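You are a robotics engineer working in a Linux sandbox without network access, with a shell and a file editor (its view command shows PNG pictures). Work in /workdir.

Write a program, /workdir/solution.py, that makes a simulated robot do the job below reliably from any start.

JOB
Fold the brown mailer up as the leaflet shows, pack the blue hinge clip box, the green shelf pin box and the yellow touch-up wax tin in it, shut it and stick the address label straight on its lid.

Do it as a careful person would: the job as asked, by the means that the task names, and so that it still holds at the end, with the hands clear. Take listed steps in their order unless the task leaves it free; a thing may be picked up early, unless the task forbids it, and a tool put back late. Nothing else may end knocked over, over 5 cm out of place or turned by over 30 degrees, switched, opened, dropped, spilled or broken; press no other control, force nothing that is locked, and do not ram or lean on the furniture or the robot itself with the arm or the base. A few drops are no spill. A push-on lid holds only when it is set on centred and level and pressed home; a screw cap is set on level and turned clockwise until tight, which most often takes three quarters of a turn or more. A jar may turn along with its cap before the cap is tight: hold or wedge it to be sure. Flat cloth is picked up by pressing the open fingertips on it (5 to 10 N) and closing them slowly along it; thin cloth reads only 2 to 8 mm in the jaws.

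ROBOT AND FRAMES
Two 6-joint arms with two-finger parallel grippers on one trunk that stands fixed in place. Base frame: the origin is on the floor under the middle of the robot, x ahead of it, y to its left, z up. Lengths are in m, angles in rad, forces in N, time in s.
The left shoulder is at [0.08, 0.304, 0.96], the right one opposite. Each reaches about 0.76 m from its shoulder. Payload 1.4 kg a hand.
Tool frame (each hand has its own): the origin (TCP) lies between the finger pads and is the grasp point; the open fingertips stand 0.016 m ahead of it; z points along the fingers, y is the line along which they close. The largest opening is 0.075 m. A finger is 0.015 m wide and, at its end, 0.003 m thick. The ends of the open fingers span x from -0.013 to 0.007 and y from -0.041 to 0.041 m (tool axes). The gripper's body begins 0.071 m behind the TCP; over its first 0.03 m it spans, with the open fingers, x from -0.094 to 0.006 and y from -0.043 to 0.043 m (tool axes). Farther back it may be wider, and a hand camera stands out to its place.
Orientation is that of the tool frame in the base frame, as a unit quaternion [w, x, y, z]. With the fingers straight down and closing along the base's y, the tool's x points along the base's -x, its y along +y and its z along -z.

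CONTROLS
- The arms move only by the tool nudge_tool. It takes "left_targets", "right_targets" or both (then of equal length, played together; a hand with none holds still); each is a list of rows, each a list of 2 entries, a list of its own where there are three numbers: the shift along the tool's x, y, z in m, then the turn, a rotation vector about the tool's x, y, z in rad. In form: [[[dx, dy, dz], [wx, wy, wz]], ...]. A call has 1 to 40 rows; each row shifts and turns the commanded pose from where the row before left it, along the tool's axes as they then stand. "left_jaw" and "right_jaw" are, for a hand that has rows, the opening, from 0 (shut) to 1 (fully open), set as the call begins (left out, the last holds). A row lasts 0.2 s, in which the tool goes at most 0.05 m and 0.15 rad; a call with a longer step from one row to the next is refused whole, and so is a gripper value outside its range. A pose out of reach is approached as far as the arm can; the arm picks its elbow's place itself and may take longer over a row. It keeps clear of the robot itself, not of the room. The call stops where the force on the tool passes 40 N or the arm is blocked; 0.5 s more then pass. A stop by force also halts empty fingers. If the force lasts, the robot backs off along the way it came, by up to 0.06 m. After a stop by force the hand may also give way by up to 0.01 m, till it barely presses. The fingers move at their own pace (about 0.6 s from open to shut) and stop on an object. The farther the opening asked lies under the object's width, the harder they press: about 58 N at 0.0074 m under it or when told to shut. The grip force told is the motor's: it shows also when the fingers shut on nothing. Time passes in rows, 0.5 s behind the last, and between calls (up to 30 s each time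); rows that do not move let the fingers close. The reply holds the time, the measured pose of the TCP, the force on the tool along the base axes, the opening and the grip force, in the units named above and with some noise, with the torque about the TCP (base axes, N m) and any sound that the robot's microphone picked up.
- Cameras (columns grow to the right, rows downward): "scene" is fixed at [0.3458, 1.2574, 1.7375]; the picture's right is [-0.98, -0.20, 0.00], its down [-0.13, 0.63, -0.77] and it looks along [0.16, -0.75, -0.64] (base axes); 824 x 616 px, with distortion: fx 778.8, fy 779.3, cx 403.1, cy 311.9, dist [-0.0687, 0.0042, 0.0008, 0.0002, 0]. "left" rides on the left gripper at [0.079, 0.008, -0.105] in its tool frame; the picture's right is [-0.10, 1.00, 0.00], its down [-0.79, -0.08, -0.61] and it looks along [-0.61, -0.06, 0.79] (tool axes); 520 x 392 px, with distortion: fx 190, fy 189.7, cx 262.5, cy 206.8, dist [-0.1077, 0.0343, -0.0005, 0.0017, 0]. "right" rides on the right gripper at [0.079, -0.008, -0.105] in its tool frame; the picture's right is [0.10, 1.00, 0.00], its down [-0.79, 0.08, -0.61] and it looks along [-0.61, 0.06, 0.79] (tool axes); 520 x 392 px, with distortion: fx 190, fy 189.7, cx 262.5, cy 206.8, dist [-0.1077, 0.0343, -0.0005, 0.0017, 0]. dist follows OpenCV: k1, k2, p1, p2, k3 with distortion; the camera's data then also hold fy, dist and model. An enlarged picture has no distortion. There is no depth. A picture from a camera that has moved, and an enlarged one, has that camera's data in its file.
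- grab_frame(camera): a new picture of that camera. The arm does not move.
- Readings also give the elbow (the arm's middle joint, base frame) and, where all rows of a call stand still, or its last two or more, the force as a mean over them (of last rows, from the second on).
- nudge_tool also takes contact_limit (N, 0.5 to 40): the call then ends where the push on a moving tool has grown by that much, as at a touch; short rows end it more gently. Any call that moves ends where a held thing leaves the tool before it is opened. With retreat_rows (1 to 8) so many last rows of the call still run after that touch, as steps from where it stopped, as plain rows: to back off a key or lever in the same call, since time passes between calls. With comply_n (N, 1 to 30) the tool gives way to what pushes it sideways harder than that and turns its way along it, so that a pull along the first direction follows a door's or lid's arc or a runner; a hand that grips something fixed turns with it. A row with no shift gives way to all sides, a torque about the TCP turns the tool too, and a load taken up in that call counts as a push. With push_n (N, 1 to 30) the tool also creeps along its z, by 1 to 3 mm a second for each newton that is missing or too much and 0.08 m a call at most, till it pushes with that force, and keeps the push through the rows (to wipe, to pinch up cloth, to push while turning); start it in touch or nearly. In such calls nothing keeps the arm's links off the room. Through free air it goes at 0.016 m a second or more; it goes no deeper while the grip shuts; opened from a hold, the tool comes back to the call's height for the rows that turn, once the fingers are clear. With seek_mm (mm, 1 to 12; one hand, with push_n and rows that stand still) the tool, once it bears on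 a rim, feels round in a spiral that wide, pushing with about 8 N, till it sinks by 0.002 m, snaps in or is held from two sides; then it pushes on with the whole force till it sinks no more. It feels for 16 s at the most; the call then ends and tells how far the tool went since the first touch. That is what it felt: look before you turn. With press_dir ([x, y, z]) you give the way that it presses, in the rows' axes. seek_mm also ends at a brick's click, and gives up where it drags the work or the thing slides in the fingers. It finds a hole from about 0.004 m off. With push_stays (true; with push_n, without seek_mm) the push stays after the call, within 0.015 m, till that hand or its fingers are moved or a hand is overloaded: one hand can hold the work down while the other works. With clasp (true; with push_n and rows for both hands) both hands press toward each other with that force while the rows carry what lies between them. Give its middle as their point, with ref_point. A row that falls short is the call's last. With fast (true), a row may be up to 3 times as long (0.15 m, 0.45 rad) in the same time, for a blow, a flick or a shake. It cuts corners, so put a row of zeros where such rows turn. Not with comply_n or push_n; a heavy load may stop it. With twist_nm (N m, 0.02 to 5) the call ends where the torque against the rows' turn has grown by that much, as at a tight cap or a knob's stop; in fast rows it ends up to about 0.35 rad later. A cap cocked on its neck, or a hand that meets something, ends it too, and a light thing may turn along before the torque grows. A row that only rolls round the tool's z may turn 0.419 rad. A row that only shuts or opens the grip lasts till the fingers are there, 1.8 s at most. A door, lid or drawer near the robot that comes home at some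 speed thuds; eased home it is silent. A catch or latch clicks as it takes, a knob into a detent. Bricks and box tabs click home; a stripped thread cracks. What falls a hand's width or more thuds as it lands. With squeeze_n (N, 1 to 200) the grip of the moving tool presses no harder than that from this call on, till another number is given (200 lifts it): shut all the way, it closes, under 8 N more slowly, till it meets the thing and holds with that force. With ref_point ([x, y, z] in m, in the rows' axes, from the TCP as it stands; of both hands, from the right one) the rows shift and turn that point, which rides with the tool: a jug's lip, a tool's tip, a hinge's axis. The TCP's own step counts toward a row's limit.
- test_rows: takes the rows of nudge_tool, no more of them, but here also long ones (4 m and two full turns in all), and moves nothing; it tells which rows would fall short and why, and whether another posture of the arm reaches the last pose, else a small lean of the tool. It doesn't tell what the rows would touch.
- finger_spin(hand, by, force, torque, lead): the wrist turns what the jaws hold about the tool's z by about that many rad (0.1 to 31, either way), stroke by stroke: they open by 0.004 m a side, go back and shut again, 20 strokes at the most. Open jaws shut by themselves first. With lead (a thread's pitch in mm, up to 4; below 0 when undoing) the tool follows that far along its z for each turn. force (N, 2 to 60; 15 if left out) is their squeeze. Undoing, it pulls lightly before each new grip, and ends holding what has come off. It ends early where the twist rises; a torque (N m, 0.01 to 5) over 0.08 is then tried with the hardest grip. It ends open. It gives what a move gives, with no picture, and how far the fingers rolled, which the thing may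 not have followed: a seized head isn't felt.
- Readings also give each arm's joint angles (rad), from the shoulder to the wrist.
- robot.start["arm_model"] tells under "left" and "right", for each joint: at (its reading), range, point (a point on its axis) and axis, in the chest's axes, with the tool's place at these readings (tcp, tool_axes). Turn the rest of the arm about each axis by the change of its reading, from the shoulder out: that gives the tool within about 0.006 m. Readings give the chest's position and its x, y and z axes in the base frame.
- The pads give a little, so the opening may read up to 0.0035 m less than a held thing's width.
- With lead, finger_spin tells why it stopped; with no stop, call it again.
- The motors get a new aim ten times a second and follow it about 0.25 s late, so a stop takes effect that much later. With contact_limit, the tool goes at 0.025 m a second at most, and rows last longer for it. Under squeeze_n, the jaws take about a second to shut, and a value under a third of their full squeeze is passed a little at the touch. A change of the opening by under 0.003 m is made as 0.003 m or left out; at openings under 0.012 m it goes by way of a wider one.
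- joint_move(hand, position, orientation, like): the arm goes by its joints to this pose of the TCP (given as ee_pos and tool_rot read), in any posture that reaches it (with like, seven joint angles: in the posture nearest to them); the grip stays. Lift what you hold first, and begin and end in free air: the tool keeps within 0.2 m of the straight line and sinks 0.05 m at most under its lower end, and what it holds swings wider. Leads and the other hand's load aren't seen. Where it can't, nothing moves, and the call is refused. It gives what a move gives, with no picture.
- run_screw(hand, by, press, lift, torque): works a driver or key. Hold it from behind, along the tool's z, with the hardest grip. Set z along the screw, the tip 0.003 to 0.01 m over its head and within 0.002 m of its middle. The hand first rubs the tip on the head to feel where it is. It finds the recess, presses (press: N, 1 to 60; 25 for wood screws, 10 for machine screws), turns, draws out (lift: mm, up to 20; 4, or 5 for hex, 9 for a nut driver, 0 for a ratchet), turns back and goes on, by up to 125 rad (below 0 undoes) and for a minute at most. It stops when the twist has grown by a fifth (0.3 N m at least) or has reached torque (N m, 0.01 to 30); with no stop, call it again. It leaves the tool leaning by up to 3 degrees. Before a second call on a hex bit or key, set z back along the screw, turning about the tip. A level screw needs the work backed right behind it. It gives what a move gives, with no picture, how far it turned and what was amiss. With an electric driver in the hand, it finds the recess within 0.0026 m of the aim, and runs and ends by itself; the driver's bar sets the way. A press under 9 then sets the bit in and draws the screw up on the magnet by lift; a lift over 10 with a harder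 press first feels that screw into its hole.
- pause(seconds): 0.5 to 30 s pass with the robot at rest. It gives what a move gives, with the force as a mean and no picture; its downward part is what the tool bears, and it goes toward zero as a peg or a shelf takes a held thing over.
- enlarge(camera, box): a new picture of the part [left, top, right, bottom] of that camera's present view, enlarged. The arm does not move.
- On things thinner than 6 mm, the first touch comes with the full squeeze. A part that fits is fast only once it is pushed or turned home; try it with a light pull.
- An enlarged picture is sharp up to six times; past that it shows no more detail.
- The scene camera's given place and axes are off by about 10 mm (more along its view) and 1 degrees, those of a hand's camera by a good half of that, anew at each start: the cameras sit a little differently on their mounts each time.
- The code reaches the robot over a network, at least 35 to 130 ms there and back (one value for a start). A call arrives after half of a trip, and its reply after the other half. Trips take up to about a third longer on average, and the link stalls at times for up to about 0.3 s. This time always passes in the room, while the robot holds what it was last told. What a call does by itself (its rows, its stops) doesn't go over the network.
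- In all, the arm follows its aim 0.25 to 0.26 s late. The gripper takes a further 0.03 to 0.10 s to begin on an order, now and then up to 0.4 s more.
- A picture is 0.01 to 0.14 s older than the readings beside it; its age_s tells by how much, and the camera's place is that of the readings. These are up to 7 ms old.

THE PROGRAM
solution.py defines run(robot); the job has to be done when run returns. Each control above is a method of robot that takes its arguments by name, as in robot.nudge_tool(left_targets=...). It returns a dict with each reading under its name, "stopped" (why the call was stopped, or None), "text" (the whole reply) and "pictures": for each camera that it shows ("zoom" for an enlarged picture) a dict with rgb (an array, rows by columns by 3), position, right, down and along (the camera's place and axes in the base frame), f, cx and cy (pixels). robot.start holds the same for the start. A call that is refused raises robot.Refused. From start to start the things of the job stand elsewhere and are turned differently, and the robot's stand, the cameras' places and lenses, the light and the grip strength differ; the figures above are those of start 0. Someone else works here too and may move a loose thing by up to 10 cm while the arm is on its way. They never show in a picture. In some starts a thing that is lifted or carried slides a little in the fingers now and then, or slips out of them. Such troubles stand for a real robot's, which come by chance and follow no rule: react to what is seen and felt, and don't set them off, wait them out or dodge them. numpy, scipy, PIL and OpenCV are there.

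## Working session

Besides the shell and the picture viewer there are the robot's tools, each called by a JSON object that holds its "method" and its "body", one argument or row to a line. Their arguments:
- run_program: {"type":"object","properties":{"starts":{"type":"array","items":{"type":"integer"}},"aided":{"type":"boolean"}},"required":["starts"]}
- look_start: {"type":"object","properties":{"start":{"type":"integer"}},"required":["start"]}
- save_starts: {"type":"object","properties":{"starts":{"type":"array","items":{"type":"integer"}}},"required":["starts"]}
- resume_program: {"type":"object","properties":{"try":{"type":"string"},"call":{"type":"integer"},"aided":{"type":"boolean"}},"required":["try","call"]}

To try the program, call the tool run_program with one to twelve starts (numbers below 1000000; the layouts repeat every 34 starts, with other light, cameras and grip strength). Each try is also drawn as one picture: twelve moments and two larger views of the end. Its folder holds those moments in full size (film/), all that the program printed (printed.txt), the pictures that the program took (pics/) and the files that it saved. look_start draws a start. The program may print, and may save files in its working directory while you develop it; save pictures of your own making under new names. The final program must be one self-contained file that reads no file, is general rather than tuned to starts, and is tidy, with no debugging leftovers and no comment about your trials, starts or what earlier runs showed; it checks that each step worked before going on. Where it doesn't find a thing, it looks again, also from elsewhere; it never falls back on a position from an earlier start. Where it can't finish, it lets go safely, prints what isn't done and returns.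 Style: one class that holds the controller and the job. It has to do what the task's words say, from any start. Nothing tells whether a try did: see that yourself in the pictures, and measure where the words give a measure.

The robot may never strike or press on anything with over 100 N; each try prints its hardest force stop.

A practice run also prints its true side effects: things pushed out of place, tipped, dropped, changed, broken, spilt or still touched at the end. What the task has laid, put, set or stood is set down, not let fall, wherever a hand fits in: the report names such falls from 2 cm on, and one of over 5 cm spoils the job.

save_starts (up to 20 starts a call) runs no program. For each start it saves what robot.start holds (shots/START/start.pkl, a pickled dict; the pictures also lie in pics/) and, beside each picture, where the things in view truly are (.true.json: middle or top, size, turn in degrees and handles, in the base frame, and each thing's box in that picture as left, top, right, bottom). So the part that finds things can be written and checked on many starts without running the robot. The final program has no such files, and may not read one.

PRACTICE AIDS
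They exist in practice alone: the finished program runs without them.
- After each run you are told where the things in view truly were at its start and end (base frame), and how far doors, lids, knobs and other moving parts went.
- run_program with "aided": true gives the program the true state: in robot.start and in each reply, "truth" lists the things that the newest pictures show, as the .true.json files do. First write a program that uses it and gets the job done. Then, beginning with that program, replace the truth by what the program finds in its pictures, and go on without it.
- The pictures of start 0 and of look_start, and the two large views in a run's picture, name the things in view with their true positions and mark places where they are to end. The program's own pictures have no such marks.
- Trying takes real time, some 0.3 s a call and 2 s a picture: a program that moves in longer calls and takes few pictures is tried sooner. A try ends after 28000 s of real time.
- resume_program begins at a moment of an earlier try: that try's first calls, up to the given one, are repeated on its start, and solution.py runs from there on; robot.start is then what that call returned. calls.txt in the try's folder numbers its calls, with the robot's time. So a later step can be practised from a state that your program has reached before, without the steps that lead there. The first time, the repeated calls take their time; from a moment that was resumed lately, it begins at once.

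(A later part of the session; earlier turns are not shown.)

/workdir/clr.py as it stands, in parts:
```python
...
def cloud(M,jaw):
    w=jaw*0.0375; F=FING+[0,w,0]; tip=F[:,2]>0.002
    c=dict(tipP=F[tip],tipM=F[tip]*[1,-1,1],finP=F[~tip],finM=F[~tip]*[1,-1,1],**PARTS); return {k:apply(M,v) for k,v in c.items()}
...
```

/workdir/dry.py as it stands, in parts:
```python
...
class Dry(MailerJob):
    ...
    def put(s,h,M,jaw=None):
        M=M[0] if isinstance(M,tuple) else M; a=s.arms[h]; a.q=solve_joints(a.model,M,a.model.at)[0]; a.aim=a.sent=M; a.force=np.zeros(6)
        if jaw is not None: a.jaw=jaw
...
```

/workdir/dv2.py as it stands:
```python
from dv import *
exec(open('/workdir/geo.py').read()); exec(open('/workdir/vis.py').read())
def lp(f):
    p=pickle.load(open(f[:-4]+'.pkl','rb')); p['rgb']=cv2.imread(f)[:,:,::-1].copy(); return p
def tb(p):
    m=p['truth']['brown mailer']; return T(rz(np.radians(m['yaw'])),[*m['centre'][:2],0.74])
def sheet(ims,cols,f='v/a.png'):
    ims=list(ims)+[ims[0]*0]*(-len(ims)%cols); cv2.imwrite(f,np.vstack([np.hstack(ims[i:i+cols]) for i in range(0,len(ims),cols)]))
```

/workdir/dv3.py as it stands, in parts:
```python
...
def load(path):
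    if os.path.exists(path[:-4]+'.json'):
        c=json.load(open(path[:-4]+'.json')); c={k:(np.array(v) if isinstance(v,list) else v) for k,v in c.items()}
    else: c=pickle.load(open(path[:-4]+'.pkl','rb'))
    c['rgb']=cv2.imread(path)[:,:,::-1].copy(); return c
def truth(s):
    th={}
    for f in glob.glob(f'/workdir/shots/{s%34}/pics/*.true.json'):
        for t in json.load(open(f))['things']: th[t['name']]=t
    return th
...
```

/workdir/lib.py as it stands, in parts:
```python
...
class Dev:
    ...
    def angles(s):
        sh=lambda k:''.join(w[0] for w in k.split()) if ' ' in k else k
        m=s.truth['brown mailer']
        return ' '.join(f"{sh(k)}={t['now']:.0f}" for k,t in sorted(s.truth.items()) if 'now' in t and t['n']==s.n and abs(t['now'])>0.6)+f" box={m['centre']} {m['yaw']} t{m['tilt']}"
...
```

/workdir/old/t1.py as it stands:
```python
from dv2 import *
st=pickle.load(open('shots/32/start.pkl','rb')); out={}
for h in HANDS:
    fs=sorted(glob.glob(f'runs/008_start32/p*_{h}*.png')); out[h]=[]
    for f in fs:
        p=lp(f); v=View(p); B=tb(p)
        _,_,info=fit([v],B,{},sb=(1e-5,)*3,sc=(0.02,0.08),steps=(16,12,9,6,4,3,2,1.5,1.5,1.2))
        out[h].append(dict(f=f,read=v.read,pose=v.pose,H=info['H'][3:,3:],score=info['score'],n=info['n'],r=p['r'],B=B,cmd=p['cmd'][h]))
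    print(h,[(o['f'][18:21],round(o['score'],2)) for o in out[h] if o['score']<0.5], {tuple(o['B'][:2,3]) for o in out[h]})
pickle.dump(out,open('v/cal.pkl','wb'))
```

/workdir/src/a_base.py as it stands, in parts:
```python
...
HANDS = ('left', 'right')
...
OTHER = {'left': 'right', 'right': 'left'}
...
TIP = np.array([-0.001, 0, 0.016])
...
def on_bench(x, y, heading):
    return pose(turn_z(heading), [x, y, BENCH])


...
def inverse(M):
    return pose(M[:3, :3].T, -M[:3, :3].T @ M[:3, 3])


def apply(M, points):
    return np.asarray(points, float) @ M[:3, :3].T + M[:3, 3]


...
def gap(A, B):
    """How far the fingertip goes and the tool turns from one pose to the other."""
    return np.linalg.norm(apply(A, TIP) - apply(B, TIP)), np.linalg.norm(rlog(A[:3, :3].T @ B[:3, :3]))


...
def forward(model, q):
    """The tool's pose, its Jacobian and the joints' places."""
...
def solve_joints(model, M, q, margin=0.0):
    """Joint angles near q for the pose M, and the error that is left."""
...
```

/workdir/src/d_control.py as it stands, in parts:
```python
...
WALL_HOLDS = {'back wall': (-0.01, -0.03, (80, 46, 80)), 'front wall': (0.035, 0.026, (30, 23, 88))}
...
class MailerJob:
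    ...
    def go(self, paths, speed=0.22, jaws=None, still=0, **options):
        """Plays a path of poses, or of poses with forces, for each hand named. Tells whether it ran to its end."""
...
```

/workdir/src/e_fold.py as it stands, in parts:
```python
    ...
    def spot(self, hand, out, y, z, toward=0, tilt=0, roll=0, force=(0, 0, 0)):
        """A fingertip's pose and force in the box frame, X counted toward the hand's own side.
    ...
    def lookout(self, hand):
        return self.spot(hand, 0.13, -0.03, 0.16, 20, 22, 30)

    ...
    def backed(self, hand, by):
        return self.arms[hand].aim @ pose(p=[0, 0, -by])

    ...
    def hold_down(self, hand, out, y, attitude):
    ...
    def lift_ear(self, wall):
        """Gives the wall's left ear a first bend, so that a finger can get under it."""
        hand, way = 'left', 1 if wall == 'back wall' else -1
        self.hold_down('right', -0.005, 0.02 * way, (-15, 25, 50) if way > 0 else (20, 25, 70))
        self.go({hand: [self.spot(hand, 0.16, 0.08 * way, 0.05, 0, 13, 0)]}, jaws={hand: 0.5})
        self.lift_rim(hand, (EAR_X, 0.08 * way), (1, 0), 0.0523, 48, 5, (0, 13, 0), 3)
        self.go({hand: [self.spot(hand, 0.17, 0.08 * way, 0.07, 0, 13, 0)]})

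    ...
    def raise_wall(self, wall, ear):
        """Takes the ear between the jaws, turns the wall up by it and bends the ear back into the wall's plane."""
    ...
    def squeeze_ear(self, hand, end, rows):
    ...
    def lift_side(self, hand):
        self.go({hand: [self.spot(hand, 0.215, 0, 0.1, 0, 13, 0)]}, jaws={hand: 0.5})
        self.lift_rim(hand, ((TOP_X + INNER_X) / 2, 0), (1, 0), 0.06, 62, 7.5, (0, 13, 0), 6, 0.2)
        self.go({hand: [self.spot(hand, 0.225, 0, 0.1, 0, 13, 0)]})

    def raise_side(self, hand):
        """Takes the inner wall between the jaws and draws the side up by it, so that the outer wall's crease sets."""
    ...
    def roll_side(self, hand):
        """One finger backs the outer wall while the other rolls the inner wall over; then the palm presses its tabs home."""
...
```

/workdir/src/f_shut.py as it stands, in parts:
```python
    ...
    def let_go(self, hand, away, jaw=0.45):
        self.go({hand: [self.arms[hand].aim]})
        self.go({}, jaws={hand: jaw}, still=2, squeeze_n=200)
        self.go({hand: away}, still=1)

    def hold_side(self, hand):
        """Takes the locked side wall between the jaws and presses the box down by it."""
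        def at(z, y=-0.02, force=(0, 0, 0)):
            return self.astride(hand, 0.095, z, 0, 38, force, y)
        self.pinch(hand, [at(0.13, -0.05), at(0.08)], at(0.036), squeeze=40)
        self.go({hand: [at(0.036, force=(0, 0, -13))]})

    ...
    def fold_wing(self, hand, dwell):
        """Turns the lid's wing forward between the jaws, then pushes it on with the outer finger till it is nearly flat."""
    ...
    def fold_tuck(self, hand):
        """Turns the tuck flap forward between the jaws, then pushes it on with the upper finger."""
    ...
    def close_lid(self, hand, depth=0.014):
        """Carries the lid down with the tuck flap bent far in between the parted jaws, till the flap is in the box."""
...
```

```bash
cd /workdir; cat dry.py; cat clr.py; cat t1.py; cat dv3.py
```

```text
exec(open('/workdir/clr.py').read().split("if __name__")[0])
class Dry(MailerJob):
    def __init__(s,x=0.40,y=0.0,h=-90,angles=None,thr=0.004,quiet=False):
        st=pickle.load(open('/workdir/shots/32/start.pkl','rb')); s.rec={h:[] for h in HANDS}; s.ready=False
        super().__init__(types.SimpleNamespace(start=st)); s.box=on_bench(x,y,h); s.angles.update(angles or {}); s.thr=thr; s.n=0; s.ready=True; s.quiet=quiet; s.angle_fn=None; s.extra=[]
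    def true_pose(s,h): return s.arms[h].aim if s.ready else s.read_pose(h)
    def felt(s,h): return s.arms[h].force[:3]
    def call(s,*a,**k): return None
    def anchor(s,h): pass
    def log(s,*a): pass
    def look(s,h): pass
    def shot(s,*a,**k): pass
    def track(s,*a,**k): return types.SimpleNamespace(score=0.6)
    def settle(s,*a,**k): return 0
    def put(s,h,M,jaw=None):
        M=M[0] if isinstance(M,tuple) else M; a=s.arms[h]; a.q=solve_joints(a.model,M,a.model.at)[0]; a.aim=a.sent=M; a.force=np.zeros(6)
        if jaw is not None: a.jaw=jaw
    def command_for(s,hand,aim,force):
        M=super().command_for(hand,aim,force); s.rec[hand].append((aim,force,s.arms[hand].q.copy(),M)); return M
    def send(s,commands,jaws,options):
        s.n+=1
        for h in jaws: s.arms[h].jaw=jaws[h]
        rows=len(commands); commands=commands[-1]
        for h,c in commands.items(): s.arms[h].sent=c
        n=max(len(r) for r in s.rec.values()); W={}; 
        def note(k,v): W[k]=min(W.get(k,9),v)
        for i in range(n):
            ang=dict(s.angles); M={h:(s.rec[h][i][0] if s.rec[h] else s.arms[h].aim) for h in HANDS}
            if s.angle_fn: ang.update(s.angle_fn({h:apply(inverse(s.box)@M[h],TIP) for h in HANDS}))
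            fr=panel_frames(ang); C={h:cloud(inverse(s.box)@M[h],s.arms[h].jaw) for h in HANDS}
            for h in HANDS:
                for k,P in C[h].items():
                    k=k[:3]
                    if s.rec[h] and k!='tip': note(f'{h[0]}{k}-bench',P[:,2].min()-0.003)
                    if P[:,2].min()>0.26: continue
                    for nme,hull in zip(NAMES,HULLS):
                        if abs(fr[nme][2,2])<0.9999 or fr[nme][2,3]>0.002: note(f'{h[0]}{k}-{SH(nme)}',panel_dist(P,fr[nme],hull))
                if s.rec[h]:
                    aim,F,q,Mc=s.rec[h][i]; m=s.arms[h].model; e=gap(forward(m,q)[0],aim)
                    if e[0]>0.002 or e[1]>0.02: note(f'{h[0]}IK',-max(e[0],e[1]*0.1))
                    qc,_=solve_joints(m,Mc,q); Wc=forward(m,qc)[2]; mg=np.minimum(qc-m.limits[:,0],m.limits[:,1]-qc)
                    if mg.min()<0.06: note(f'{h[0]}lim{mg.argmin()}',mg.min()*0.057)
                    for k,p,r in(('w3',Wc[3],0.098),('w4',Wc[4],0.104),('cam',apply(Mc,[0.087,0,-0.118]),0.06),('palm',apply(Mc,[-0.09,0,-0.08]),0.1)):
                        note(f'{h[0]}BODY{k}',np.hypot(max(p[0]-0.12,0),max(p[2]-0.836,0))-r-0.01)
            A,B=(np.vstack(list(C[h].values()))[::2] for h in HANDS); note('HANDS',cKDTree(A).query(B)[0].min()-0.008)
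            A,B=(np.vstack(list(cloud(s.rec[h][i][3] if s.rec[h] else s.arms[h].sent,s.arms[h].jaw).values()))[::2] for h in HANDS); note('CMD',cKDTree(A).query(B)[0].min()-0.016)
        o=' '.join(f'{k}:{v*1e3:.0f}' for k,v in W.items() if v<s.thr)
        if o or not s.quiet: print(f'{s.n:2d} rows{rows} '+' '.join(f"{h[0]}{fm(apply(inverse(s.box)@s.arms[h].aim,TIP)*1e3)}" for h in commands),o)
        s.rec={h:[] for h in HANDS}; return True
# offline clearance / reach checker
import glob,pickle,types
for _f in sorted(glob.glob('/workdir/src/[a-x]_*.py')): pass
exec(''.join(open(f).read() for f in sorted(glob.glob('/workdir/src/[a-x]_*.py'))))
np.set_printoptions(precision=3,suppress=True,linewidth=200)
from scipy.spatial import cKDTree
def fm(v,n=0): return '['+' '.join(f'{x:.{n}f}' for x in v)+']'
def job(x=0.40,y=0.0,h=-90):
    st=pickle.load(open('/workdir/shots/32/start.pkl','rb'))
    j=MailerJob(types.SimpleNamespace(start=st)); j.box=on_bench(x,y,h); return j
def _box(x0,x1,y0,y1,z0,z1,s=0.004):
    g=np.stack(np.meshgrid(*[np.linspace(a,b,max(2,int((b-a)/s)+1)) for a,b in((x0,x1),(y0,y1),(z0,z1))],indexing='ij'),-1)
    m=np.ones(g.shape[:3],bool); m[1:-1,1:-1,1:-1]=False; return g[m]
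def _finger():
    P=[]
    for z in np.arange(0.016,-0.06,-0.002):
        x0=np.interp(-z,[-0.014,0.028,0.04,0.045],[-0.007,-0.05,-0.07,-0.092]); t=np.interp(-z,[-0.016,0.01,0.02,0.04],[0.0025,0.007,0.013,0.025])
        for x in np.linspace(x0,0.006,max(4,int((0.006-x0)/0.003))):
            for y in np.linspace(0,t,2+int(t/0.004)): P.append((x,y,z))
    return np.array(P)
FING=_finger(); a=np.linspace(0,6.28,36)
PARTS=dict(palm=_box(-0.094,0.007,-0.045,0.045,-0.1,-0.06),motor=np.array([(-0.044+0.03*np.cos(t),0.03*np.sin(t),z) for t in a for z in np.arange(-0.22,-0.1,0.005)]),
           cam=np.r_[_box(0.074,0.1,-0.02,0.02,-0.131,-0.1),_box(0.0,0.08,-0.012,0.012,-0.135,-0.12)])
def cloud(M,jaw):
    w=jaw*0.0375; F=FING+[0,w,0]; tip=F[:,2]>0.002
    c=dict(tipP=F[tip],tipM=F[tip]*[1,-1,1],finP=F[~tip],finM=F[~tip]*[1,-1,1],**PARTS); return {k:apply(M,v) for k,v in c.items()}
def panel_dist(P,fr,hull):
    p=apply(inverse(fr),P); d=np.roll(hull,-1,0)-hull; d/=np.linalg.norm(d,axis=1)[:,None]
    out=np.maximum(0,-(d[:,0]*(p[:,None,1]-hull[:,1])-d[:,1]*(p[:,None,0]-hull[:,0])).min(1))
    return np.hypot(out,p[:,2]-CARD/2).min()-CARD/2
SH=lambda k:''.join(w[0] for w in k.split()) if ' ' in k else k
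def clear(j,hand,M,jaw,ang,thr=0.004,other=None,q0=None):
    F=np.zeros(3)
    if isinstance(M,tuple): M,F=M
    c=cloud(inverse(j.box)@M,jaw); fr=panel_frames(ang); o=[]
    for k,P in c.items():
        if P[:,2].min()<thr+0.003: o.append(f'{k}-bench:{P[:,2].min()*1e3:.0f}')
        for n,h in zip(NAMES,HULLS):
            d=panel_dist(P,fr[n],h)
            if d<thr and abs(fr[n][2,2])<0.9999: o.append(f'{k}-{SH(n)}:{d*1e3:.0f}')
    if other is not None:
        A=np.vstack(list(c.values())); B=np.vstack(list(cloud(inverse(j.box)@(other[0][0] if isinstance(other[0],tuple) else other[0]),other[1]).values())); o.append(f'other:{cKDTree(A).query(B)[0].min()*1e3:.0f}')
    arm=j.arms[hand]; q,e=solve_joints(arm.model,M,arm.q); 
    if e>1e-3:
        q2,e2=solve_joints(arm.model,M,arm.model.at)
        if e2<e: q,e=q2,e2; o.append('JUMP')
    arm.q=q; lim=arm.model.limits; mg=np.minimum(q-lim[:,0],lim[:,1]-q); W=forward(arm.model,q)[2]
    qc=q+forward(arm.model,q)[1].T@np.r_[F,np.cross(M[:3,:3]@TIP,F)]*(1/STIFFNESS+FLEX); Mc,_,Wc=forward(arm.model,qc); mg=np.minimum(mg,np.minimum(qc-lim[:,0],lim[:,1]-qc))
    bd={k:np.hypot(max(p[0]-0.12,0),max(p[2]-0.836,0))-r for k,p,r in(('w3',Wc[3],0.098),('w4',Wc[4],0.104),('cam',apply(Mc,[0.087,0,-0.118]),0.06),('palm',apply(Mc,[-0.09,0,-0.08]),0.1))}; kb=min(bd,key=bd.get)
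    if bd[kb]<0.03: o.append(f'BODY-{kb}:{bd[kb]*1e3:.0f}')
    return f"q{fm(np.degrees(q))} m{np.degrees(mg.min()):.0f}@{mg.argmin()} {'IKERR%.0f'%(e*1e3) if e>1e-3 else ''} w{fm(W[4]*1e3)} tilt{np.degrees(np.arccos(-M[2,2])):.0f} "+' '.join(o)
if __name__=='__main__':
    j=job(); m=j.arms['left'].model; print(np.degrees(m.limits)); print(forward(m,m.at)[2]); print(m.axes); print(m.tool)
exec(open('/workdir/dry.py').read())
Dry.lab=lambda *a:None
A={f'{h} {k}':v for h in HANDS for k,v in (('outer wall',90),('wall top',81),('inner wall',99),('front ear',90),('back ear',90),('wing',90))}
A.update({'front wall':89,'back wall':90,'tuck flap':88,'lid':91})
for b,cam in(((0.407,0.062,-87),1),((0.42,0.0,-70),-1)):
  D=Dry(*b,A,quiet=True); print(b)
  D.put('left',D.spot('left',0.13,0.0,0.12,0,45,0)); D.put('right',D.box@tip_at([0.02,-0.03,0.17],axes(lean(90,50),[cam,0,0])),0)
  D.lay_label(50,cam); D.rub_label()
import json,glob,pickle,sys,time,os
for _f in ('a_base','b_mailer','c_vision'): exec(open(f'/workdir/src/{_f}.py').read())
np.set_printoptions(precision=4,suppress=True,linewidth=200)
def load(path):
    if os.path.exists(path[:-4]+'.json'):
        c=json.load(open(path[:-4]+'.json')); c={k:(np.array(v) if isinstance(v,list) else v) for k,v in c.items()}
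    else: c=pickle.load(open(path[:-4]+'.pkl','rb'))
    c['rgb']=cv2.imread(path)[:,:,::-1].copy(); return c
def truth(s):
    th={}
    for f in glob.glob(f'/workdir/shots/{s%34}/pics/*.true.json'):
        for t in json.load(open(f))['things']: th[t['name']]=t
    return th
def sheet(ims,cols,f='/workdir/v/a.png'):
    h=max(i.shape[0] for i in ims); w=max(i.shape[1] for i in ims)
    ims=[cv2.copyMakeBorder(i,0,h-i.shape[0],0,w-i.shape[1],0) for i in ims]
    ims=list(ims)+[ims[0]*0]*(-len(ims)%cols); cv2.imwrite(f,np.vstack([np.hstack(ims[i:i+cols]) for i in range(0,len(ims),cols)]))
def draw(v,B,ang,scale=1.0,text=''):
    im=cv2.resize(v.rgb[:,:,::-1],None,fx=scale,fy=scale,interpolation=cv2.INTER_CUBIC if scale>=1 else cv2.INTER_AREA); L=panel_frames(ang)
    if B is not None:
      k,A,Bq,kind,_=visible_rims(v,np.array([B@L[n] for n in NAMES]))
      for a,b,c in zip(project(v,A),project(v,Bq),kind):
        a,b=a+(b-a)*0.25,b-(b-a)*0.25
        cv2.line(im,tuple(np.int32(((a+.5)*scale-.5)*16)),tuple(np.int32(((b+.5)*scale-.5)*16)),[(255,0,0),(0,160,0),(0,0,255),(255,0,255),(0,255,255),(255,255,255)][c],1,cv2.LINE_AA,4)
    cv2.putText(im,text,(2,14),0,0.5,(0,0,255),1)
    return im
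def pview(path):
    c=load(path); v=make_view(c); v.pose=v.prior=c['prior']; v.c=c; return v
def tangles(c):
    return {k.replace('lid wing','wing'):t['now'] for k,t in c['truth'].items() if 'now' in t}
```

View /workdir/start0/pics/000_scene.png

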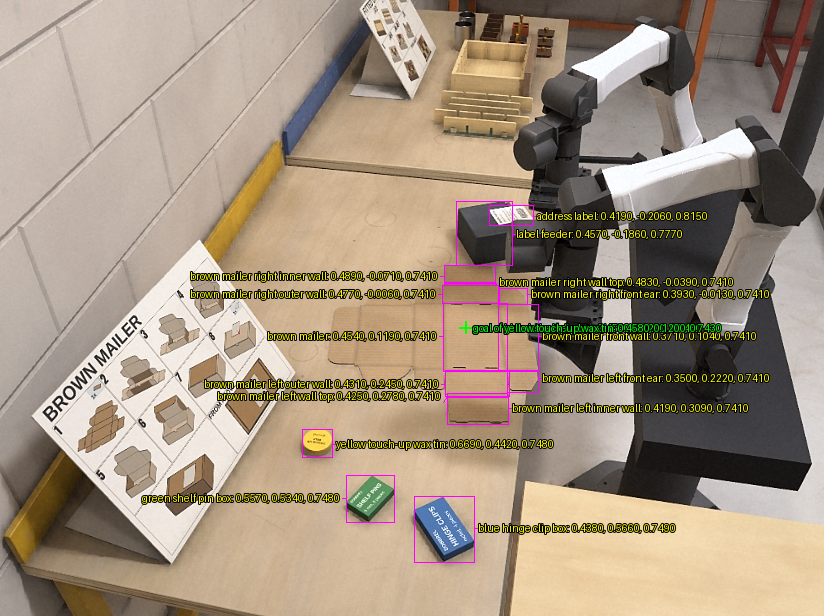

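```bash
cd /workdir && cat > t4.py <<'E'
exec(open('/workdir/dv3.py').read())
for s in range(34):
    t=truth(s); m=t['brown mailer']; B=on_bench(*m['centre'][:2],m['yaw'])
    f=lambda n:(f"{t[n]['centre'][0]:.2f},{t[n]['centre'][1]:5.2f},{t[n].get('yaw',0):4.0f}" if n in t else '-')
    print(f'{s:2d} M',f('brown mailer'),'| L',f('address label'),'|',' | '.join(f(i.name) for i in ITEMS))
print([k for k in truth(0)])
E
python3 t4.py; cat lay2.py | head -40
```

```text
 0 M 0.45, 0.12, -80 | L 0.42,-0.21, -62 | 0.44, 0.57, -50 | 0.56, 0.53,-115 | 0.67, 0.44,   1
 1 M 0.35, 0.12, -93 | L 0.34,-0.27, -97 | 0.42, 0.51,-102 | 0.34, 0.41, 164 | 0.48, 0.36,  93
 2 M 0.44, 0.03,-105 | L 0.47,-0.23, -59 | 0.38, 0.50, -57 | 0.31, 0.26,  71 | 0.38, 0.38,-171
 3 M 0.42, 0.00,-120 | L 0.35,-0.30, -70 | 0.46, 0.30, -30 | 0.32, 0.22,  -6 | 0.62, 0.41,-108
 4 M 0.46, 0.03,-124 | L 0.46,-0.36,-104 | 0.39, 0.35, -17 | 0.56, 0.41,   2 | 0.68, 0.24,  37
 5 M 0.49,-0.03, -89 | L 0.65,-0.30, -87 | 0.53, 0.28,  75 | 0.56, 0.42,   2 | 0.68, 0.25, -14
 6 M 0.45, 0.09,-118 | L 0.37,-0.25,-123 | 0.45, 0.47, -12 | 0.65, 0.36,-144 | 0.46, 0.38, 112
 7 M 0.38, 0.15,-106 | L 0.40,-0.24, -56 | 0.47, 0.44,  83 | 0.56, 0.32,-125 | 0.43, 0.55, 126
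 8 M 0.43, 0.03, -84 | L 0.49,-0.32, -54 | 0.50, 0.41,-137 | 0.58, 0.30,-100 | 0.68, 0.33,-100
 9 M 0.45, 0.06,  44 | L 0.51,-0.14,-121 | 0.35, 0.42, -25 | 0.51, 0.31, -73 | 0.39, 0.59, -90
10 M 0.47, 0.07,  32 | L 0.40,-0.23, -90 | 0.42, 0.52, 111 | 0.58, 0.29,  16 | 0.54, 0.43,-160
11 M 0.44, 0.12,-107 | L 0.47,-0.22, -92 | 0.62, 0.36, 111 | 0.46, 0.45, -31 | 0.61, 0.50, 168
12 M 0.42, 0.02,-101 | L 0.36,-0.33, -72 | 0.48, 0.28,   0 | 0.59, 0.29, -86 | 0.31, 0.27,  59
13 M 0.47, 0.02,-135 | L 0.45,-0.31, -73 | 0.54, 0.34,-139 | 0.37, 0.23, -25 | 0.53, 0.24, -60
14 M 0.45, 0.12, -95 | L 0.41,-0.24,-106 | 0.43, 0.55, 131 | 0.54, 0.38, -59 | 0.69, 0.38, 156
15 M 0.39, 0.14, -76 | L 0.38,-0.26,-101 | 0.56, 0.49, -32 | 0.29, 0.54,-123 | 0.59, 0.39, 146
16 M 0.33, 0.02, -93 | L 0.36,-0.29, -74 | 0.36, 0.39,-153 | 0.55, 0.27, -73 | 0.50, 0.38, 161
17 M 0.37, 0.10,-131 | L 0.33,-0.25, -93 | 0.25, 0.30, -79 | 0.29, 0.49, 118 | 0.49, 0.36, -60
18 M 0.45, 0.11, -80 | L 0.51,-0.23, -55 | 0.53, 0.44,  72 | 0.64, 0.38,  76 | 0.68, 0.48, -63
19 M 0.40, 0.12,-117 | L 0.33,-0.19,-128 | 0.39, 0.52,  51 | 0.40, 0.39, 127 | 0.55, 0.48,  42
20 M 0.34, 0.08, -58 | L 0.48,-0.26, -71 | 0.39, 0.40,-162 | 0.24, 0.41, 133 | 0.53, 0.40,  16
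21 M 0.32,-0.02,-124 | L 0.37,-0.34, -74 | 0.30, 0.43,  74 | 0.47, 0.33, -39 | 0.34, 0.21,  45
22 M 0.44, 0.11, -75 | L 0.37,-0.20,-114 | 0.46, 0.46, -98 | 0.57, 0.35,-172 | 0.52, 0.57,  34
23 M 0.42, 0.09,-120 | L 0.45,-0.23,-106 | 0.40, 0.36,-144 | 0.49, 0.49, 171 | 0.64, 0.32,   7
24 M 0.44, 0.01, -82 | L 0.51,-0.36, -82 | 0.38, 0.28,-169 | 0.47, 0.40, -51 | 0.59, 0.24,-149
25 M 0.41, 0.00, -70 | L 0.53,-0.27, -99 | 0.38, 0.34,-170 | 0.62, 0.36,  20 | 0.50, 0.25, -27
26 M 0.46, 0.19,-105 | L 0.63,-0.22, -94 | 0.48, 0.46,  78 | 0.63, 0.35,-111 | 0.57, 0.48,  36
27 M 0.38,-0.01,-115 | L 0.41,-0.39, -55 | 0.26, 0.38,-150 | 0.41, 0.40, 162 | 0.30, 0.26, -42
28 M 0.40,-0.05,-101 | L 0.40,-0.40, -64 | 0.35, 0.28,   5 | 0.55, 0.37, -63 | 0.52, 0.21,  33
29 M 0.47, 0.02, -99 | L 0.52,-0.34, -60 | 0.43, 0.36,-170 | 0.65, 0.29, 142 | 0.53, 0.38, 103
30 M 0.38, 0.01, -91 | L 0.37,-0.32,-106 | 0.62, 0.30,-120 | 0.42, 0.42, -22 | 0.52, 0.32,-141
31 M 0.48, 0.14, -88 | L 0.48,-0.26, -56 | 0.43, 0.47, 103 | 0.54, 0.51,-175 | 0.66, 0.35,  97
32 M 0.42,-0.01, -96 | L 0.53,-0.32,-111 | 0.51, 0.39, 174 | 0.49, 0.29,  15 | 0.57, 0.26,-102
33 M 0.41, 0.16, -57 | L 0.47,-0.17, -63 | 0.42, 0.44, -67 | 0.37, 0.54, -11 | 0.53, 0.50, 133
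['brown mailer', 'blue hinge clip box', 'brown mailer inside', 'green shelf pin box', 'yellow touch-up wax tin', 'address label', 'brown mailer right front ear', 'brown mailer front wall', 'brown mailer left front ear', 'brown mailer left inner wall', 'brown mailer left wall top', 'brown mailer right outer wall', 'brown mailer left outer wall', 'brown mailer right wall top', 'brown mailer right inner wall', 'label feeder']
import json,glob,numpy as np
for s in range(34):
    th={}
    for f in glob.glob(f'shots/{s}/pics/*.true.json'):
        for t in json.load(open(f))['things']: th[t['name']]=t
    c=json.load(open(f'shots/{s}/pics/000_scene.json'))
    g=lambda n:'%4d %4d %4d'%(th[n]['centre'][0]*1e3,th[n]['centre'][1]*1e3,th[n]['yaw']) if n in th else '   -    -    -'
    print('%2d'%s,'|'.join(g(n) for n in ('brown mailer','label feeder','address label','blue hinge clip box','green shelf pin box','yellow touch-up wax tin')),np.round(c['position'],2))
```

```bash
cd /workdir && cat > fp.py <<'E'
exec(open('/workdir/dry.py').read())
class FP(Dry):
    def __init__(s,*a,**k):
        super().__init__(*a,**k); s.pts=[]; s.reading=dict(s.reading); s.bad={}
    def lab(s,*a): pass
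    def now(s,n): return 70
    def send(s,commands,jaws,options):
        for h in jaws: s.arms[h].jaw=jaws[h]
        for h in HANDS:
            for aim,F,q,Mc in s.rec[h]:
                P=np.vstack(list(cloud(inverse(s.box)@aim,s.arms[h].jaw).values())); s.pts.append(P[P[:,2]<0.1][::3])
                m=s.arms[h].model; e=gap(forward(m,q)[0],aim); qc,_=solve_joints(m,Mc,q); Wc=forward(m,qc)[2]; mg=np.minimum(qc-m.limits[:,0],m.limits[:,1]-qc)
                def note(k,v): s.bad[h[0]+k]=min(s.bad.get(h[0]+k,9),v)
                if e[0]>0.002 or e[1]>0.02: note('IK',-max(e[0],e[1]*0.1))
                if mg.min()<0.03: note(f'lim{mg.argmin()}',(mg.min()-0.03)*0.057)
                for k,p,r in(('w3',Wc[3],0.098),('w4',Wc[4],0.104),('cam',apply(Mc,[0.087,0,-0.118]),0.06),('palm',apply(Mc,[-0.09,0,-0.08]),0.1)):
                    v=np.hypot(max(p[0]-0.12,0),max(p[2]-0.836,0))-r
                    if v<0.005: note('B'+k,v)
        for h,c in commands[-1].items(): s.arms[h].sent=c
        s.rec={h:[] for h in HANDS}; return True
    def within_reach(s,h,aim):
        M=super().within_reach(h,aim); t=np.degrees(gap(M,aim)[1])
        if t>3 and apply(inverse(s.box)@aim,TIP)[2]<0.075: s.bad[h[0]+'lean']=min(s.bad.get(h[0]+'lean',0),-t/1e3)
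        return M
def home(D):
    for h in HANDS: D.put(h,D.lookout(h))
def wall(w):
    def f(D):
        D.lift_ear(w); D.hold_down('right',*WALL_HOLDS[w]); D.angles[w]=0; D.raise_wall(w,f'left {w.split()[0]} ear'); (D.push_back_wall if w=='back wall' else D.push_front_wall)()
    return f
def ears(h):
    def f(D):
        D.hold_down(OTHER[h],0.045,0,(10,23,88)); D.squeeze_ear(h,'back',6); D.go({h:[D.lookout(h)]}); D.squeeze_ear(h,'front',6)
    return f
def side(h):
    def f(D):
        D.hold_down(OTHER[h],0.015,-0.01,(60,29,0)); D.lift_side(h); D.raise_side(h); D.roll_side(h)
    return f
def shut(D):
    D.angles.update({'front wall':89,'back wall':89})
    D.hold_side('right'); D.fold_wing('left',6); D.go({'left':[D.lookout('left')]}); D.let_go('right',[D.backed('right',0.06),D.lookout('right')])
    D.hold_side('left'); D.fold_wing('right',6); h='right'; D.go({h:[D.lookout(h),D.spot(h,0.1,-0.03,0.24,45,35,50)]}); D.fold_tuck(h); D.go({'right':[D.lookout('right')]})
    D.let_go('left',[D.backed('left',0.06),D.spot('left',0.25,-0.01,0.16,20,22,30)]); D.go({h:[D.spot(h,0.1,-0.03,0.24,45,35,50)]}); D.close_lid(h)
OPS=dict(back=wall('back wall'),front=wall('front wall'),lears=ears('left'),rears=ears('right'),lside=side('left'),rside=side('right'),shut=shut)
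def do(op,x,y,h):
    D=FP(x,y,h); home(D); OPS[op](D); return D
if __name__=='__main__':
  for op in OPS:
    D=do(op,0.41,0.05,-87); P=np.vstack(D.pts); print(op,' '.join(f'{k}:{v*1e3:.0f}' for k,v in D.bad.items()))
    for z in (0.028,0.09):
        Q=P[P[:,2]<z]; o=''
        for y in np.arange(-0.24,0.2,0.04):
            k=(Q[:,1]>=y)&(Q[:,1]<y+0.04)
            if k.any(): o+=f' {y*100:.0f}:[{Q[k,0].min()*100:.0f},{Q[k,0].max()*100:.0f}]'
        print('   ',z,o)
E
time python3 fp.py
```

```text
back llean:-9
    0.028  -12:[-2,0] -8:[-24,0] -4:[-29,0] 0:[-30,2] 4:[-30,0] 8:[-30,-8] 12:[-27,-12] 16:[-26,-13]
    0.09  -16:[-10,11] -12:[-10,11] -8:[-26,1] -4:[-29,13] 0:[-32,5] 4:[-33,7] 8:[-33,4] 12:[-35,-0] 16:[-34,-10]
front 
    0.028  -12:[-25,-11] -8:[-26,-11] -4:[-26,2] 0:[-24,5]
    0.09  -24:[-13,-10] -20:[-18,0] -16:[-29,1] -12:[-29,13] -8:[-28,14] -4:[-28,17] 0:[-27,17] 4:[4,7]
lears 
    0.028  -16:[-27,-20] -12:[-27,-14] -8:[-26,-8] -4:[-24,6] 0:[-27,6] 4:[-28,-8] 8:[-28,-13] 12:[-27,-16]
    0.09  -16:[-30,-15] -12:[-30,-11] -8:[-30,9] -4:[-29,19] 0:[-30,19] 4:[-30,-7] 8:[-31,-11] 12:[-30,-15]
rears 
    0.028  -16:[21,27] -12:[14,27] -8:[8,26] -4:[-6,24] 0:[-5,27] 4:[8,28] 8:[13,28] 12:[18,27]
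    0.09  -16:[15,30] -12:[11,30] -8:[-9,30] -4:[-19,29] 0:[-19,30] 4:[7,30] 8:[11,31] 12:[15,30]
lside lBcam:0
    0.028  -16:[-12,-7] -12:[-12,-7] -8:[-31,-26] -4:[-31,3] 0:[-30,2]
    0.09  -20:[-17,5] -16:[-34,6] -12:[-34,-6] -8:[-35,8] -4:[-36,9] 0:[-37,9] 4:[-36,6] 8:[-27,-17]
rside 
    0.028  -16:[7,12] -12:[7,12] -8:[26,31] -4:[-3,31] 0:[-2,30]
    0.09  -20:[-6,16] -16:[-6,34] -12:[6,34] -8:[-9,35] -4:[-9,36] 0:[-9,37] 4:[-6,36] 8:[17,28]
shut 
    0.028 
    0.09  -20:[-12,12] -16:[-12,12] -12:[2,6] -8:[-14,14] -4:[-13,14] 0:[3,3]
real	0m3.432s
user	0m3.529s
sys	0m0.080s
```

```bash
cd /workdir && cat > t5.py <<'E'
exec(open('/workdir/fp.py').read().split("if __name__")[0])
from multiprocessing import Pool
import itertools
XS=(0.38,0.41,0.44,0.47,0.50); YS=np.arange(-0.15,0.31,0.05); HS=(-120,-110,-100,-90,-80,-70,-60,-50)
def f(a):
    return a,do(*a).bad
if __name__=='__main__':
    with Pool(2) as p: R=dict(p.map(f,list(itertools.product(OPS,XS,YS.round(2),HS)),8))
    pickle.dump(R,open('reach.pkl','wb'))
E
sed -i 's/P=np.vstack(list(cloud(inverse(s.box)@aim,s.arms\[h\].jaw).values())); s.pts.append(P\[P\[:,2\]<0.1\]\[::3\])/if s.cloud: P=np.vstack(list(cloud(inverse(s.box)@aim,s.arms[h].jaw).values())); s.pts.append(P[P[:,2]<0.1][::3])/; s/^class FP(Dry):/class FP(Dry):\n    cloud=__name__=="__main__" and "fp.py" in __import__("sys").argv[0]/' fp.py; export OMP_NUM_THREADS=1 OPENBLAS_NUM_THREADS=1; time python3 t5.py
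cat > t6.py <<'E'
import pickle,numpy as np,sys
R=pickle.load(open('reach.pkl','rb')); XS=(0.38,0.41,0.44,0.47,0.50); YS=np.arange(-0.15,0.31,0.05).round(2); HS=(-120,-110,-100,-90,-80,-70,-60,-50)
def ch(bs):
    b={}
    for d in bs:
        for k,v in d.items(): b[k]=min(b.get(k,9),v)
    if any(('B' in k) and v<0.0 for k,v in b.items()): return 'B'
    if any(('IK' in k) and v<-0.006 for k,v in b.items()): return 'K'
    l=min([v for k,v in b.items() if 'lean' in k]+[0])
    if l<-0.005: return str(min(9,int(-l*1e3/5)))
    if any(('lim' in k or 'IK' in k) for k,v in b.items()): return ','
    return '.'
for ops in (('back',),('front',),('lears',),('lside',),('rears',),('rside',),('shut',)):
    print(ops,' x:',XS,'heading -120..-50')
    for y in YS: print(f'{y:5.2f}',' '.join(''.join(ch([R[o,x,y,h] for o in ops]) for h in HS) for x in XS))
E
python3 t6.py
```

```text
Still running in the background as job /tmp/bash_jobs.1000/fa50d740a90f (pid 9100).
```

```bash
cd /workdir; top -bn1 | head -12; cat /tmp/bash_jobs.1000/fa50d740a90f/stderr
```

```text
top - 03:27:20 up 10:27,  0 users,  load average: 2.00, 1.96, 1.39
Tasks: 77 total, 3 running, 74 sleep, 0 d-sleep, 0 stopped, 0 zombie
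%Cpu(s): 97.7 us,  2.3 sy,  0.0 ni,  0.0 id,  0.0 wa,  0.0 hi,  0.0 si,  0.0 st 
MiB Mem :   3987.2 total,   3717.3 free,    335.1 used,    116.0 buff/cache     
MiB Swap:      0.0 total,      0.0 free,      0.0 used.   3652.1 avail Mem 

  PID USER      PR  NI    VIRT    RES    SHR S  %CPU  %MEM     TIME+ COMMAND
 9105 agent     20   0  388016  69320  17208 R  97.6   1.7  16:37.45 python3.13
 9106 agent     20   0  388016  69300  17196 R  92.7   1.7  16:38.30 python3.13
    1 root      10 -10   66028  13856  10032 S   0.0   0.3   1:24.18 process_a+
    2 root      20   0       0      0      0 S   0.0   0.0   0:00.01 kthreadd
    3 root      20   0       0      0      0 S   0.0   0.0   0:00.00 pool_work+
```

```bash
cat /tmp/bash_jobs.1000/fa50d740a90f/stdout
```

```text
('back',)  x: (0.38, 0.41, 0.44, 0.47, 0.5) heading -120..-50
-0.15 KKK..BBB KKK1..., KKK2..KK KKKK1KK1 KKKK31KK
-0.10 KK3..BBB KKK....K KKK2..KK KKKKK,1K KKKK2223
-0.05 KK4.BBBB KKK...,K KKK3.K11 KKKK1122 KKKK2333
 0.00 KKKBBBBK KKK1...1 KKK4.112 KKKK1233 KKKK3345
 0.05 KKKBBBBB KKK3.112 KKKK1233 KKKK3345 KKKKK556
 0.10 KKKBBBBB KKKK1333 KKKK3345 KKKKK556 KKKKK667
 0.15 KKKBBBBB KKKKK455 KKKKK566 KKKKK667 KKKKK788
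 0.20 BBBBBBBB KKKKK567 KKKKK678 KKKKK889 KKKKKK99
 0.25 BBBBBBBB BBBBBKK9 BBKKKK99 KKKKKK99 KKKKKK99
 0.30 BBBBBBBB BBBBBBK9 BBBBBKK9 BBKKKKK9 KKKKKKKK
('front',)  x: (0.38, 0.41, 0.44, 0.47, 0.5) heading -120..-50
-0.15 ..KKKBBB K.KKKBBB K.KKKKBB KKKKKKKB KK,KKKKK
-0.10 ,.,KKBBB 1.,KKBBB K..KKKBB K1.KKKKB KK.KKKKK
-0.05 ,..KKBBB 1..KKBBB K..KKKBB K1.,KKKK KK.,KKKK
 0.00 ,...KBBB 1...KBBB K,..KKBB K1..KKKK KK..KKKK
 0.05 1....BBB 1,...BBB K1..,KBB K1..,KKK KK1.,KKK
 0.10 K....BBB KK...BBB K1...,BB KKK..,KK KK1..KKK
 0.15 KK.,.BBB K1...BBB KKK...BB KK1111KK KKK123KK
 0.20 KK,KKBBB KKK11BBB KK1112BB KKK2333K KKK3344K
 0.25 KKK2KBBB KKK33BBB KKKK34BB KKK44556 KKKK5667
 0.30 KKKKKBBB KKKK5BBB KKKK66BB KKKK6789 KKKK899K
('lears',)  x: (0.38, 0.41, 0.44, 0.47, 0.5) heading -120..-50
-0.15 KK.KKBBB KK.KKKBB KKK,KKKB KKK,KKKB KKKKKKKK
-0.10 K1.,KKBB KK..KKBB KK1.KKKB KKK.KKKK KKKKKKKK
-0.05 K1..KKBB K3..KKKB KK1.,KKB KKK.,KKK KKK.,KKK
 0.00 K1..,BBB K3...KKB KK1..KKK KKK..KKK KKK1.KKK
 0.05 41...BBB K3...,BB KK1..,KK KKK..,KK KKK1..KK
 0.10 52...BBB K4....BB K63...KK KK41..KK KKK3.1KK
 0.15 53...BBB K51...BB KK3...1B KKK2112K KKKK133K
 0.20 K41..BBB KK3..1BB KK51113B KKK32335 KKKK3455
 0.25 KK311BBB KK5K23BB 9K63334B KKKK4556 KKKK5567
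 0.30 KKK33BBB KK6445BB KKK5556B KKKK6678 KKKKK899
('lside',)  x: (0.38, 0.41, 0.44, 0.47, 0.5) heading -120..-50
-0.15 1BB.BBBB 31...BBB 41....BB 531....B 642....2
-0.10 1BBBBBBB 2....BBB 31....BB 53.....B 631.....
-0.05 ...BBBBB 1....BBB 3.....BB 52.....B 631.....
 0.00 ,..BBBBB 1...BBBB 3.....BB 51.....B 631.....
 0.05 1,.BBBBB 2...BBBB 3.....BB 52.....B 731.....
 0.10 1..BBBBB 3...BBBB 51,..BBB 63.....B 841.....
 0.15 3,KBBBBB 41..BBBB 53,..BBB K41....B 852...11
 0.20 41KBBBBB 53,,BBBB 641,.BBB K53..11B 97311123
 0.25 531BBBBB 651KBBBB K5311BBB 9643333B 98533344
 0.30 BBB2BBBB K6333BBB 9K5434BB 9865455B 99K66667
('rears',)  x: (0.38, 0.41, 0.44, 0.47, 0.5) heading -120..-50
-0.15 BB...35K B...15KK 1...3KKK 2112KKKK 331KKKKK
-0.10 BB...25K B....4KK K...36KK K..14KKK K1.3KKKK
-0.05 BB...14K B,...3KK K,..1KKK K,..KKKK K..1KKKK
 0.00 BB,..1KK KK...3KK KK..1KKK KK..KKKK KK.1KKKK
 0.05 BKK..1KK KKK..3KK KK,.1KKK KK,.KKKK KK,.KKKK
 0.10 BKK,.1KK BKK..KKK KKK.1KKK KKK.KKKK KKKKKKKK
 0.15 BBKK.KKK BKKK.KKK KKK,KKKK KKK,KKKK KKKKKKKK
 0.20 BBKK,KKK BKKKKKKK BKKKKKKK KKKKKKKK KKKKKKKK
 0.25 BBKKKKKK BKKKKKKK BKKKKKKK KKKKKKKK KKKKKKKK
 0.30 BBKKKKKK BBKKKKKK BKKKKKKK BKKKKKKK KKKKKKKK
('rside',)  x: (0.38, 0.41, 0.44, 0.47, 0.5) heading -120..-50
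-0.15 BBBBK,35 BBB..146 BB..,35K ....14K9 1...2589
-0.10 BBBB..15 BBB...35 BB..,15K .....368 ....1489
-0.05 BBBB.,13 BBB...25 B.....37 .....258 ....1379
 0.00 BBBB..,3 BBB...15 B.....36 .....158 ....1369
 0.05 BBBB...3 BB....15 B.....36 .....258 ....1369
 0.10 BBBBBB13 BB....25 B....136 .....258 ....1369
 0.15 BBB.BB14 BB...135 B....247 ....1359 ....2469
 0.20 BBB.BBB5 BB...136 B...1358 2...2469 31.13579
 0.25 BB...BB6 BB..1357 B21.2469 43113579 53234689
 0.30 BB211357 BB312468 B5323579 75435689 8K54589K
('shut',)  x: (0.38, 0.41, 0.44, 0.47, 0.5) heading -120..-50
-0.15 BBBBBBBB BBBKKKKK ..,KKKKK ...,KKKK ..,,KKKK
-0.10 BBBBBBBB BBB,,KKK ...,,KKK ....,KKK ....,KKK
-0.05 BBBBBBBB ,BB..KKK ,....KKK ,....KKK ,....KKK
 0.00 BBBBBBBB K.....KK K.....KK K.....KK K,...,KK
 0.05 BBBBBBBB KK..BB,K KK....,K KK....,K KK....,K
 0.10 BBBBBBBB KK,.BBBK KK,,...K KK,....K KK,....K
 0.15 BBBBBBBB KKKKBBB. KKKK..., KKK,..., KKK,,.11
 0.20 BBBBBBBB KKKBBBBB KKKKK..1 KKKK,.11 KKKK1123
 0.25 BBBBBBBB KKKKBBBB KKKKK113 KKKKK233 BKKK333K
 0.30 BBBBBBBB BBKKBBBB BBKKKK3K BBKKK3KK BKKKK5KK
```

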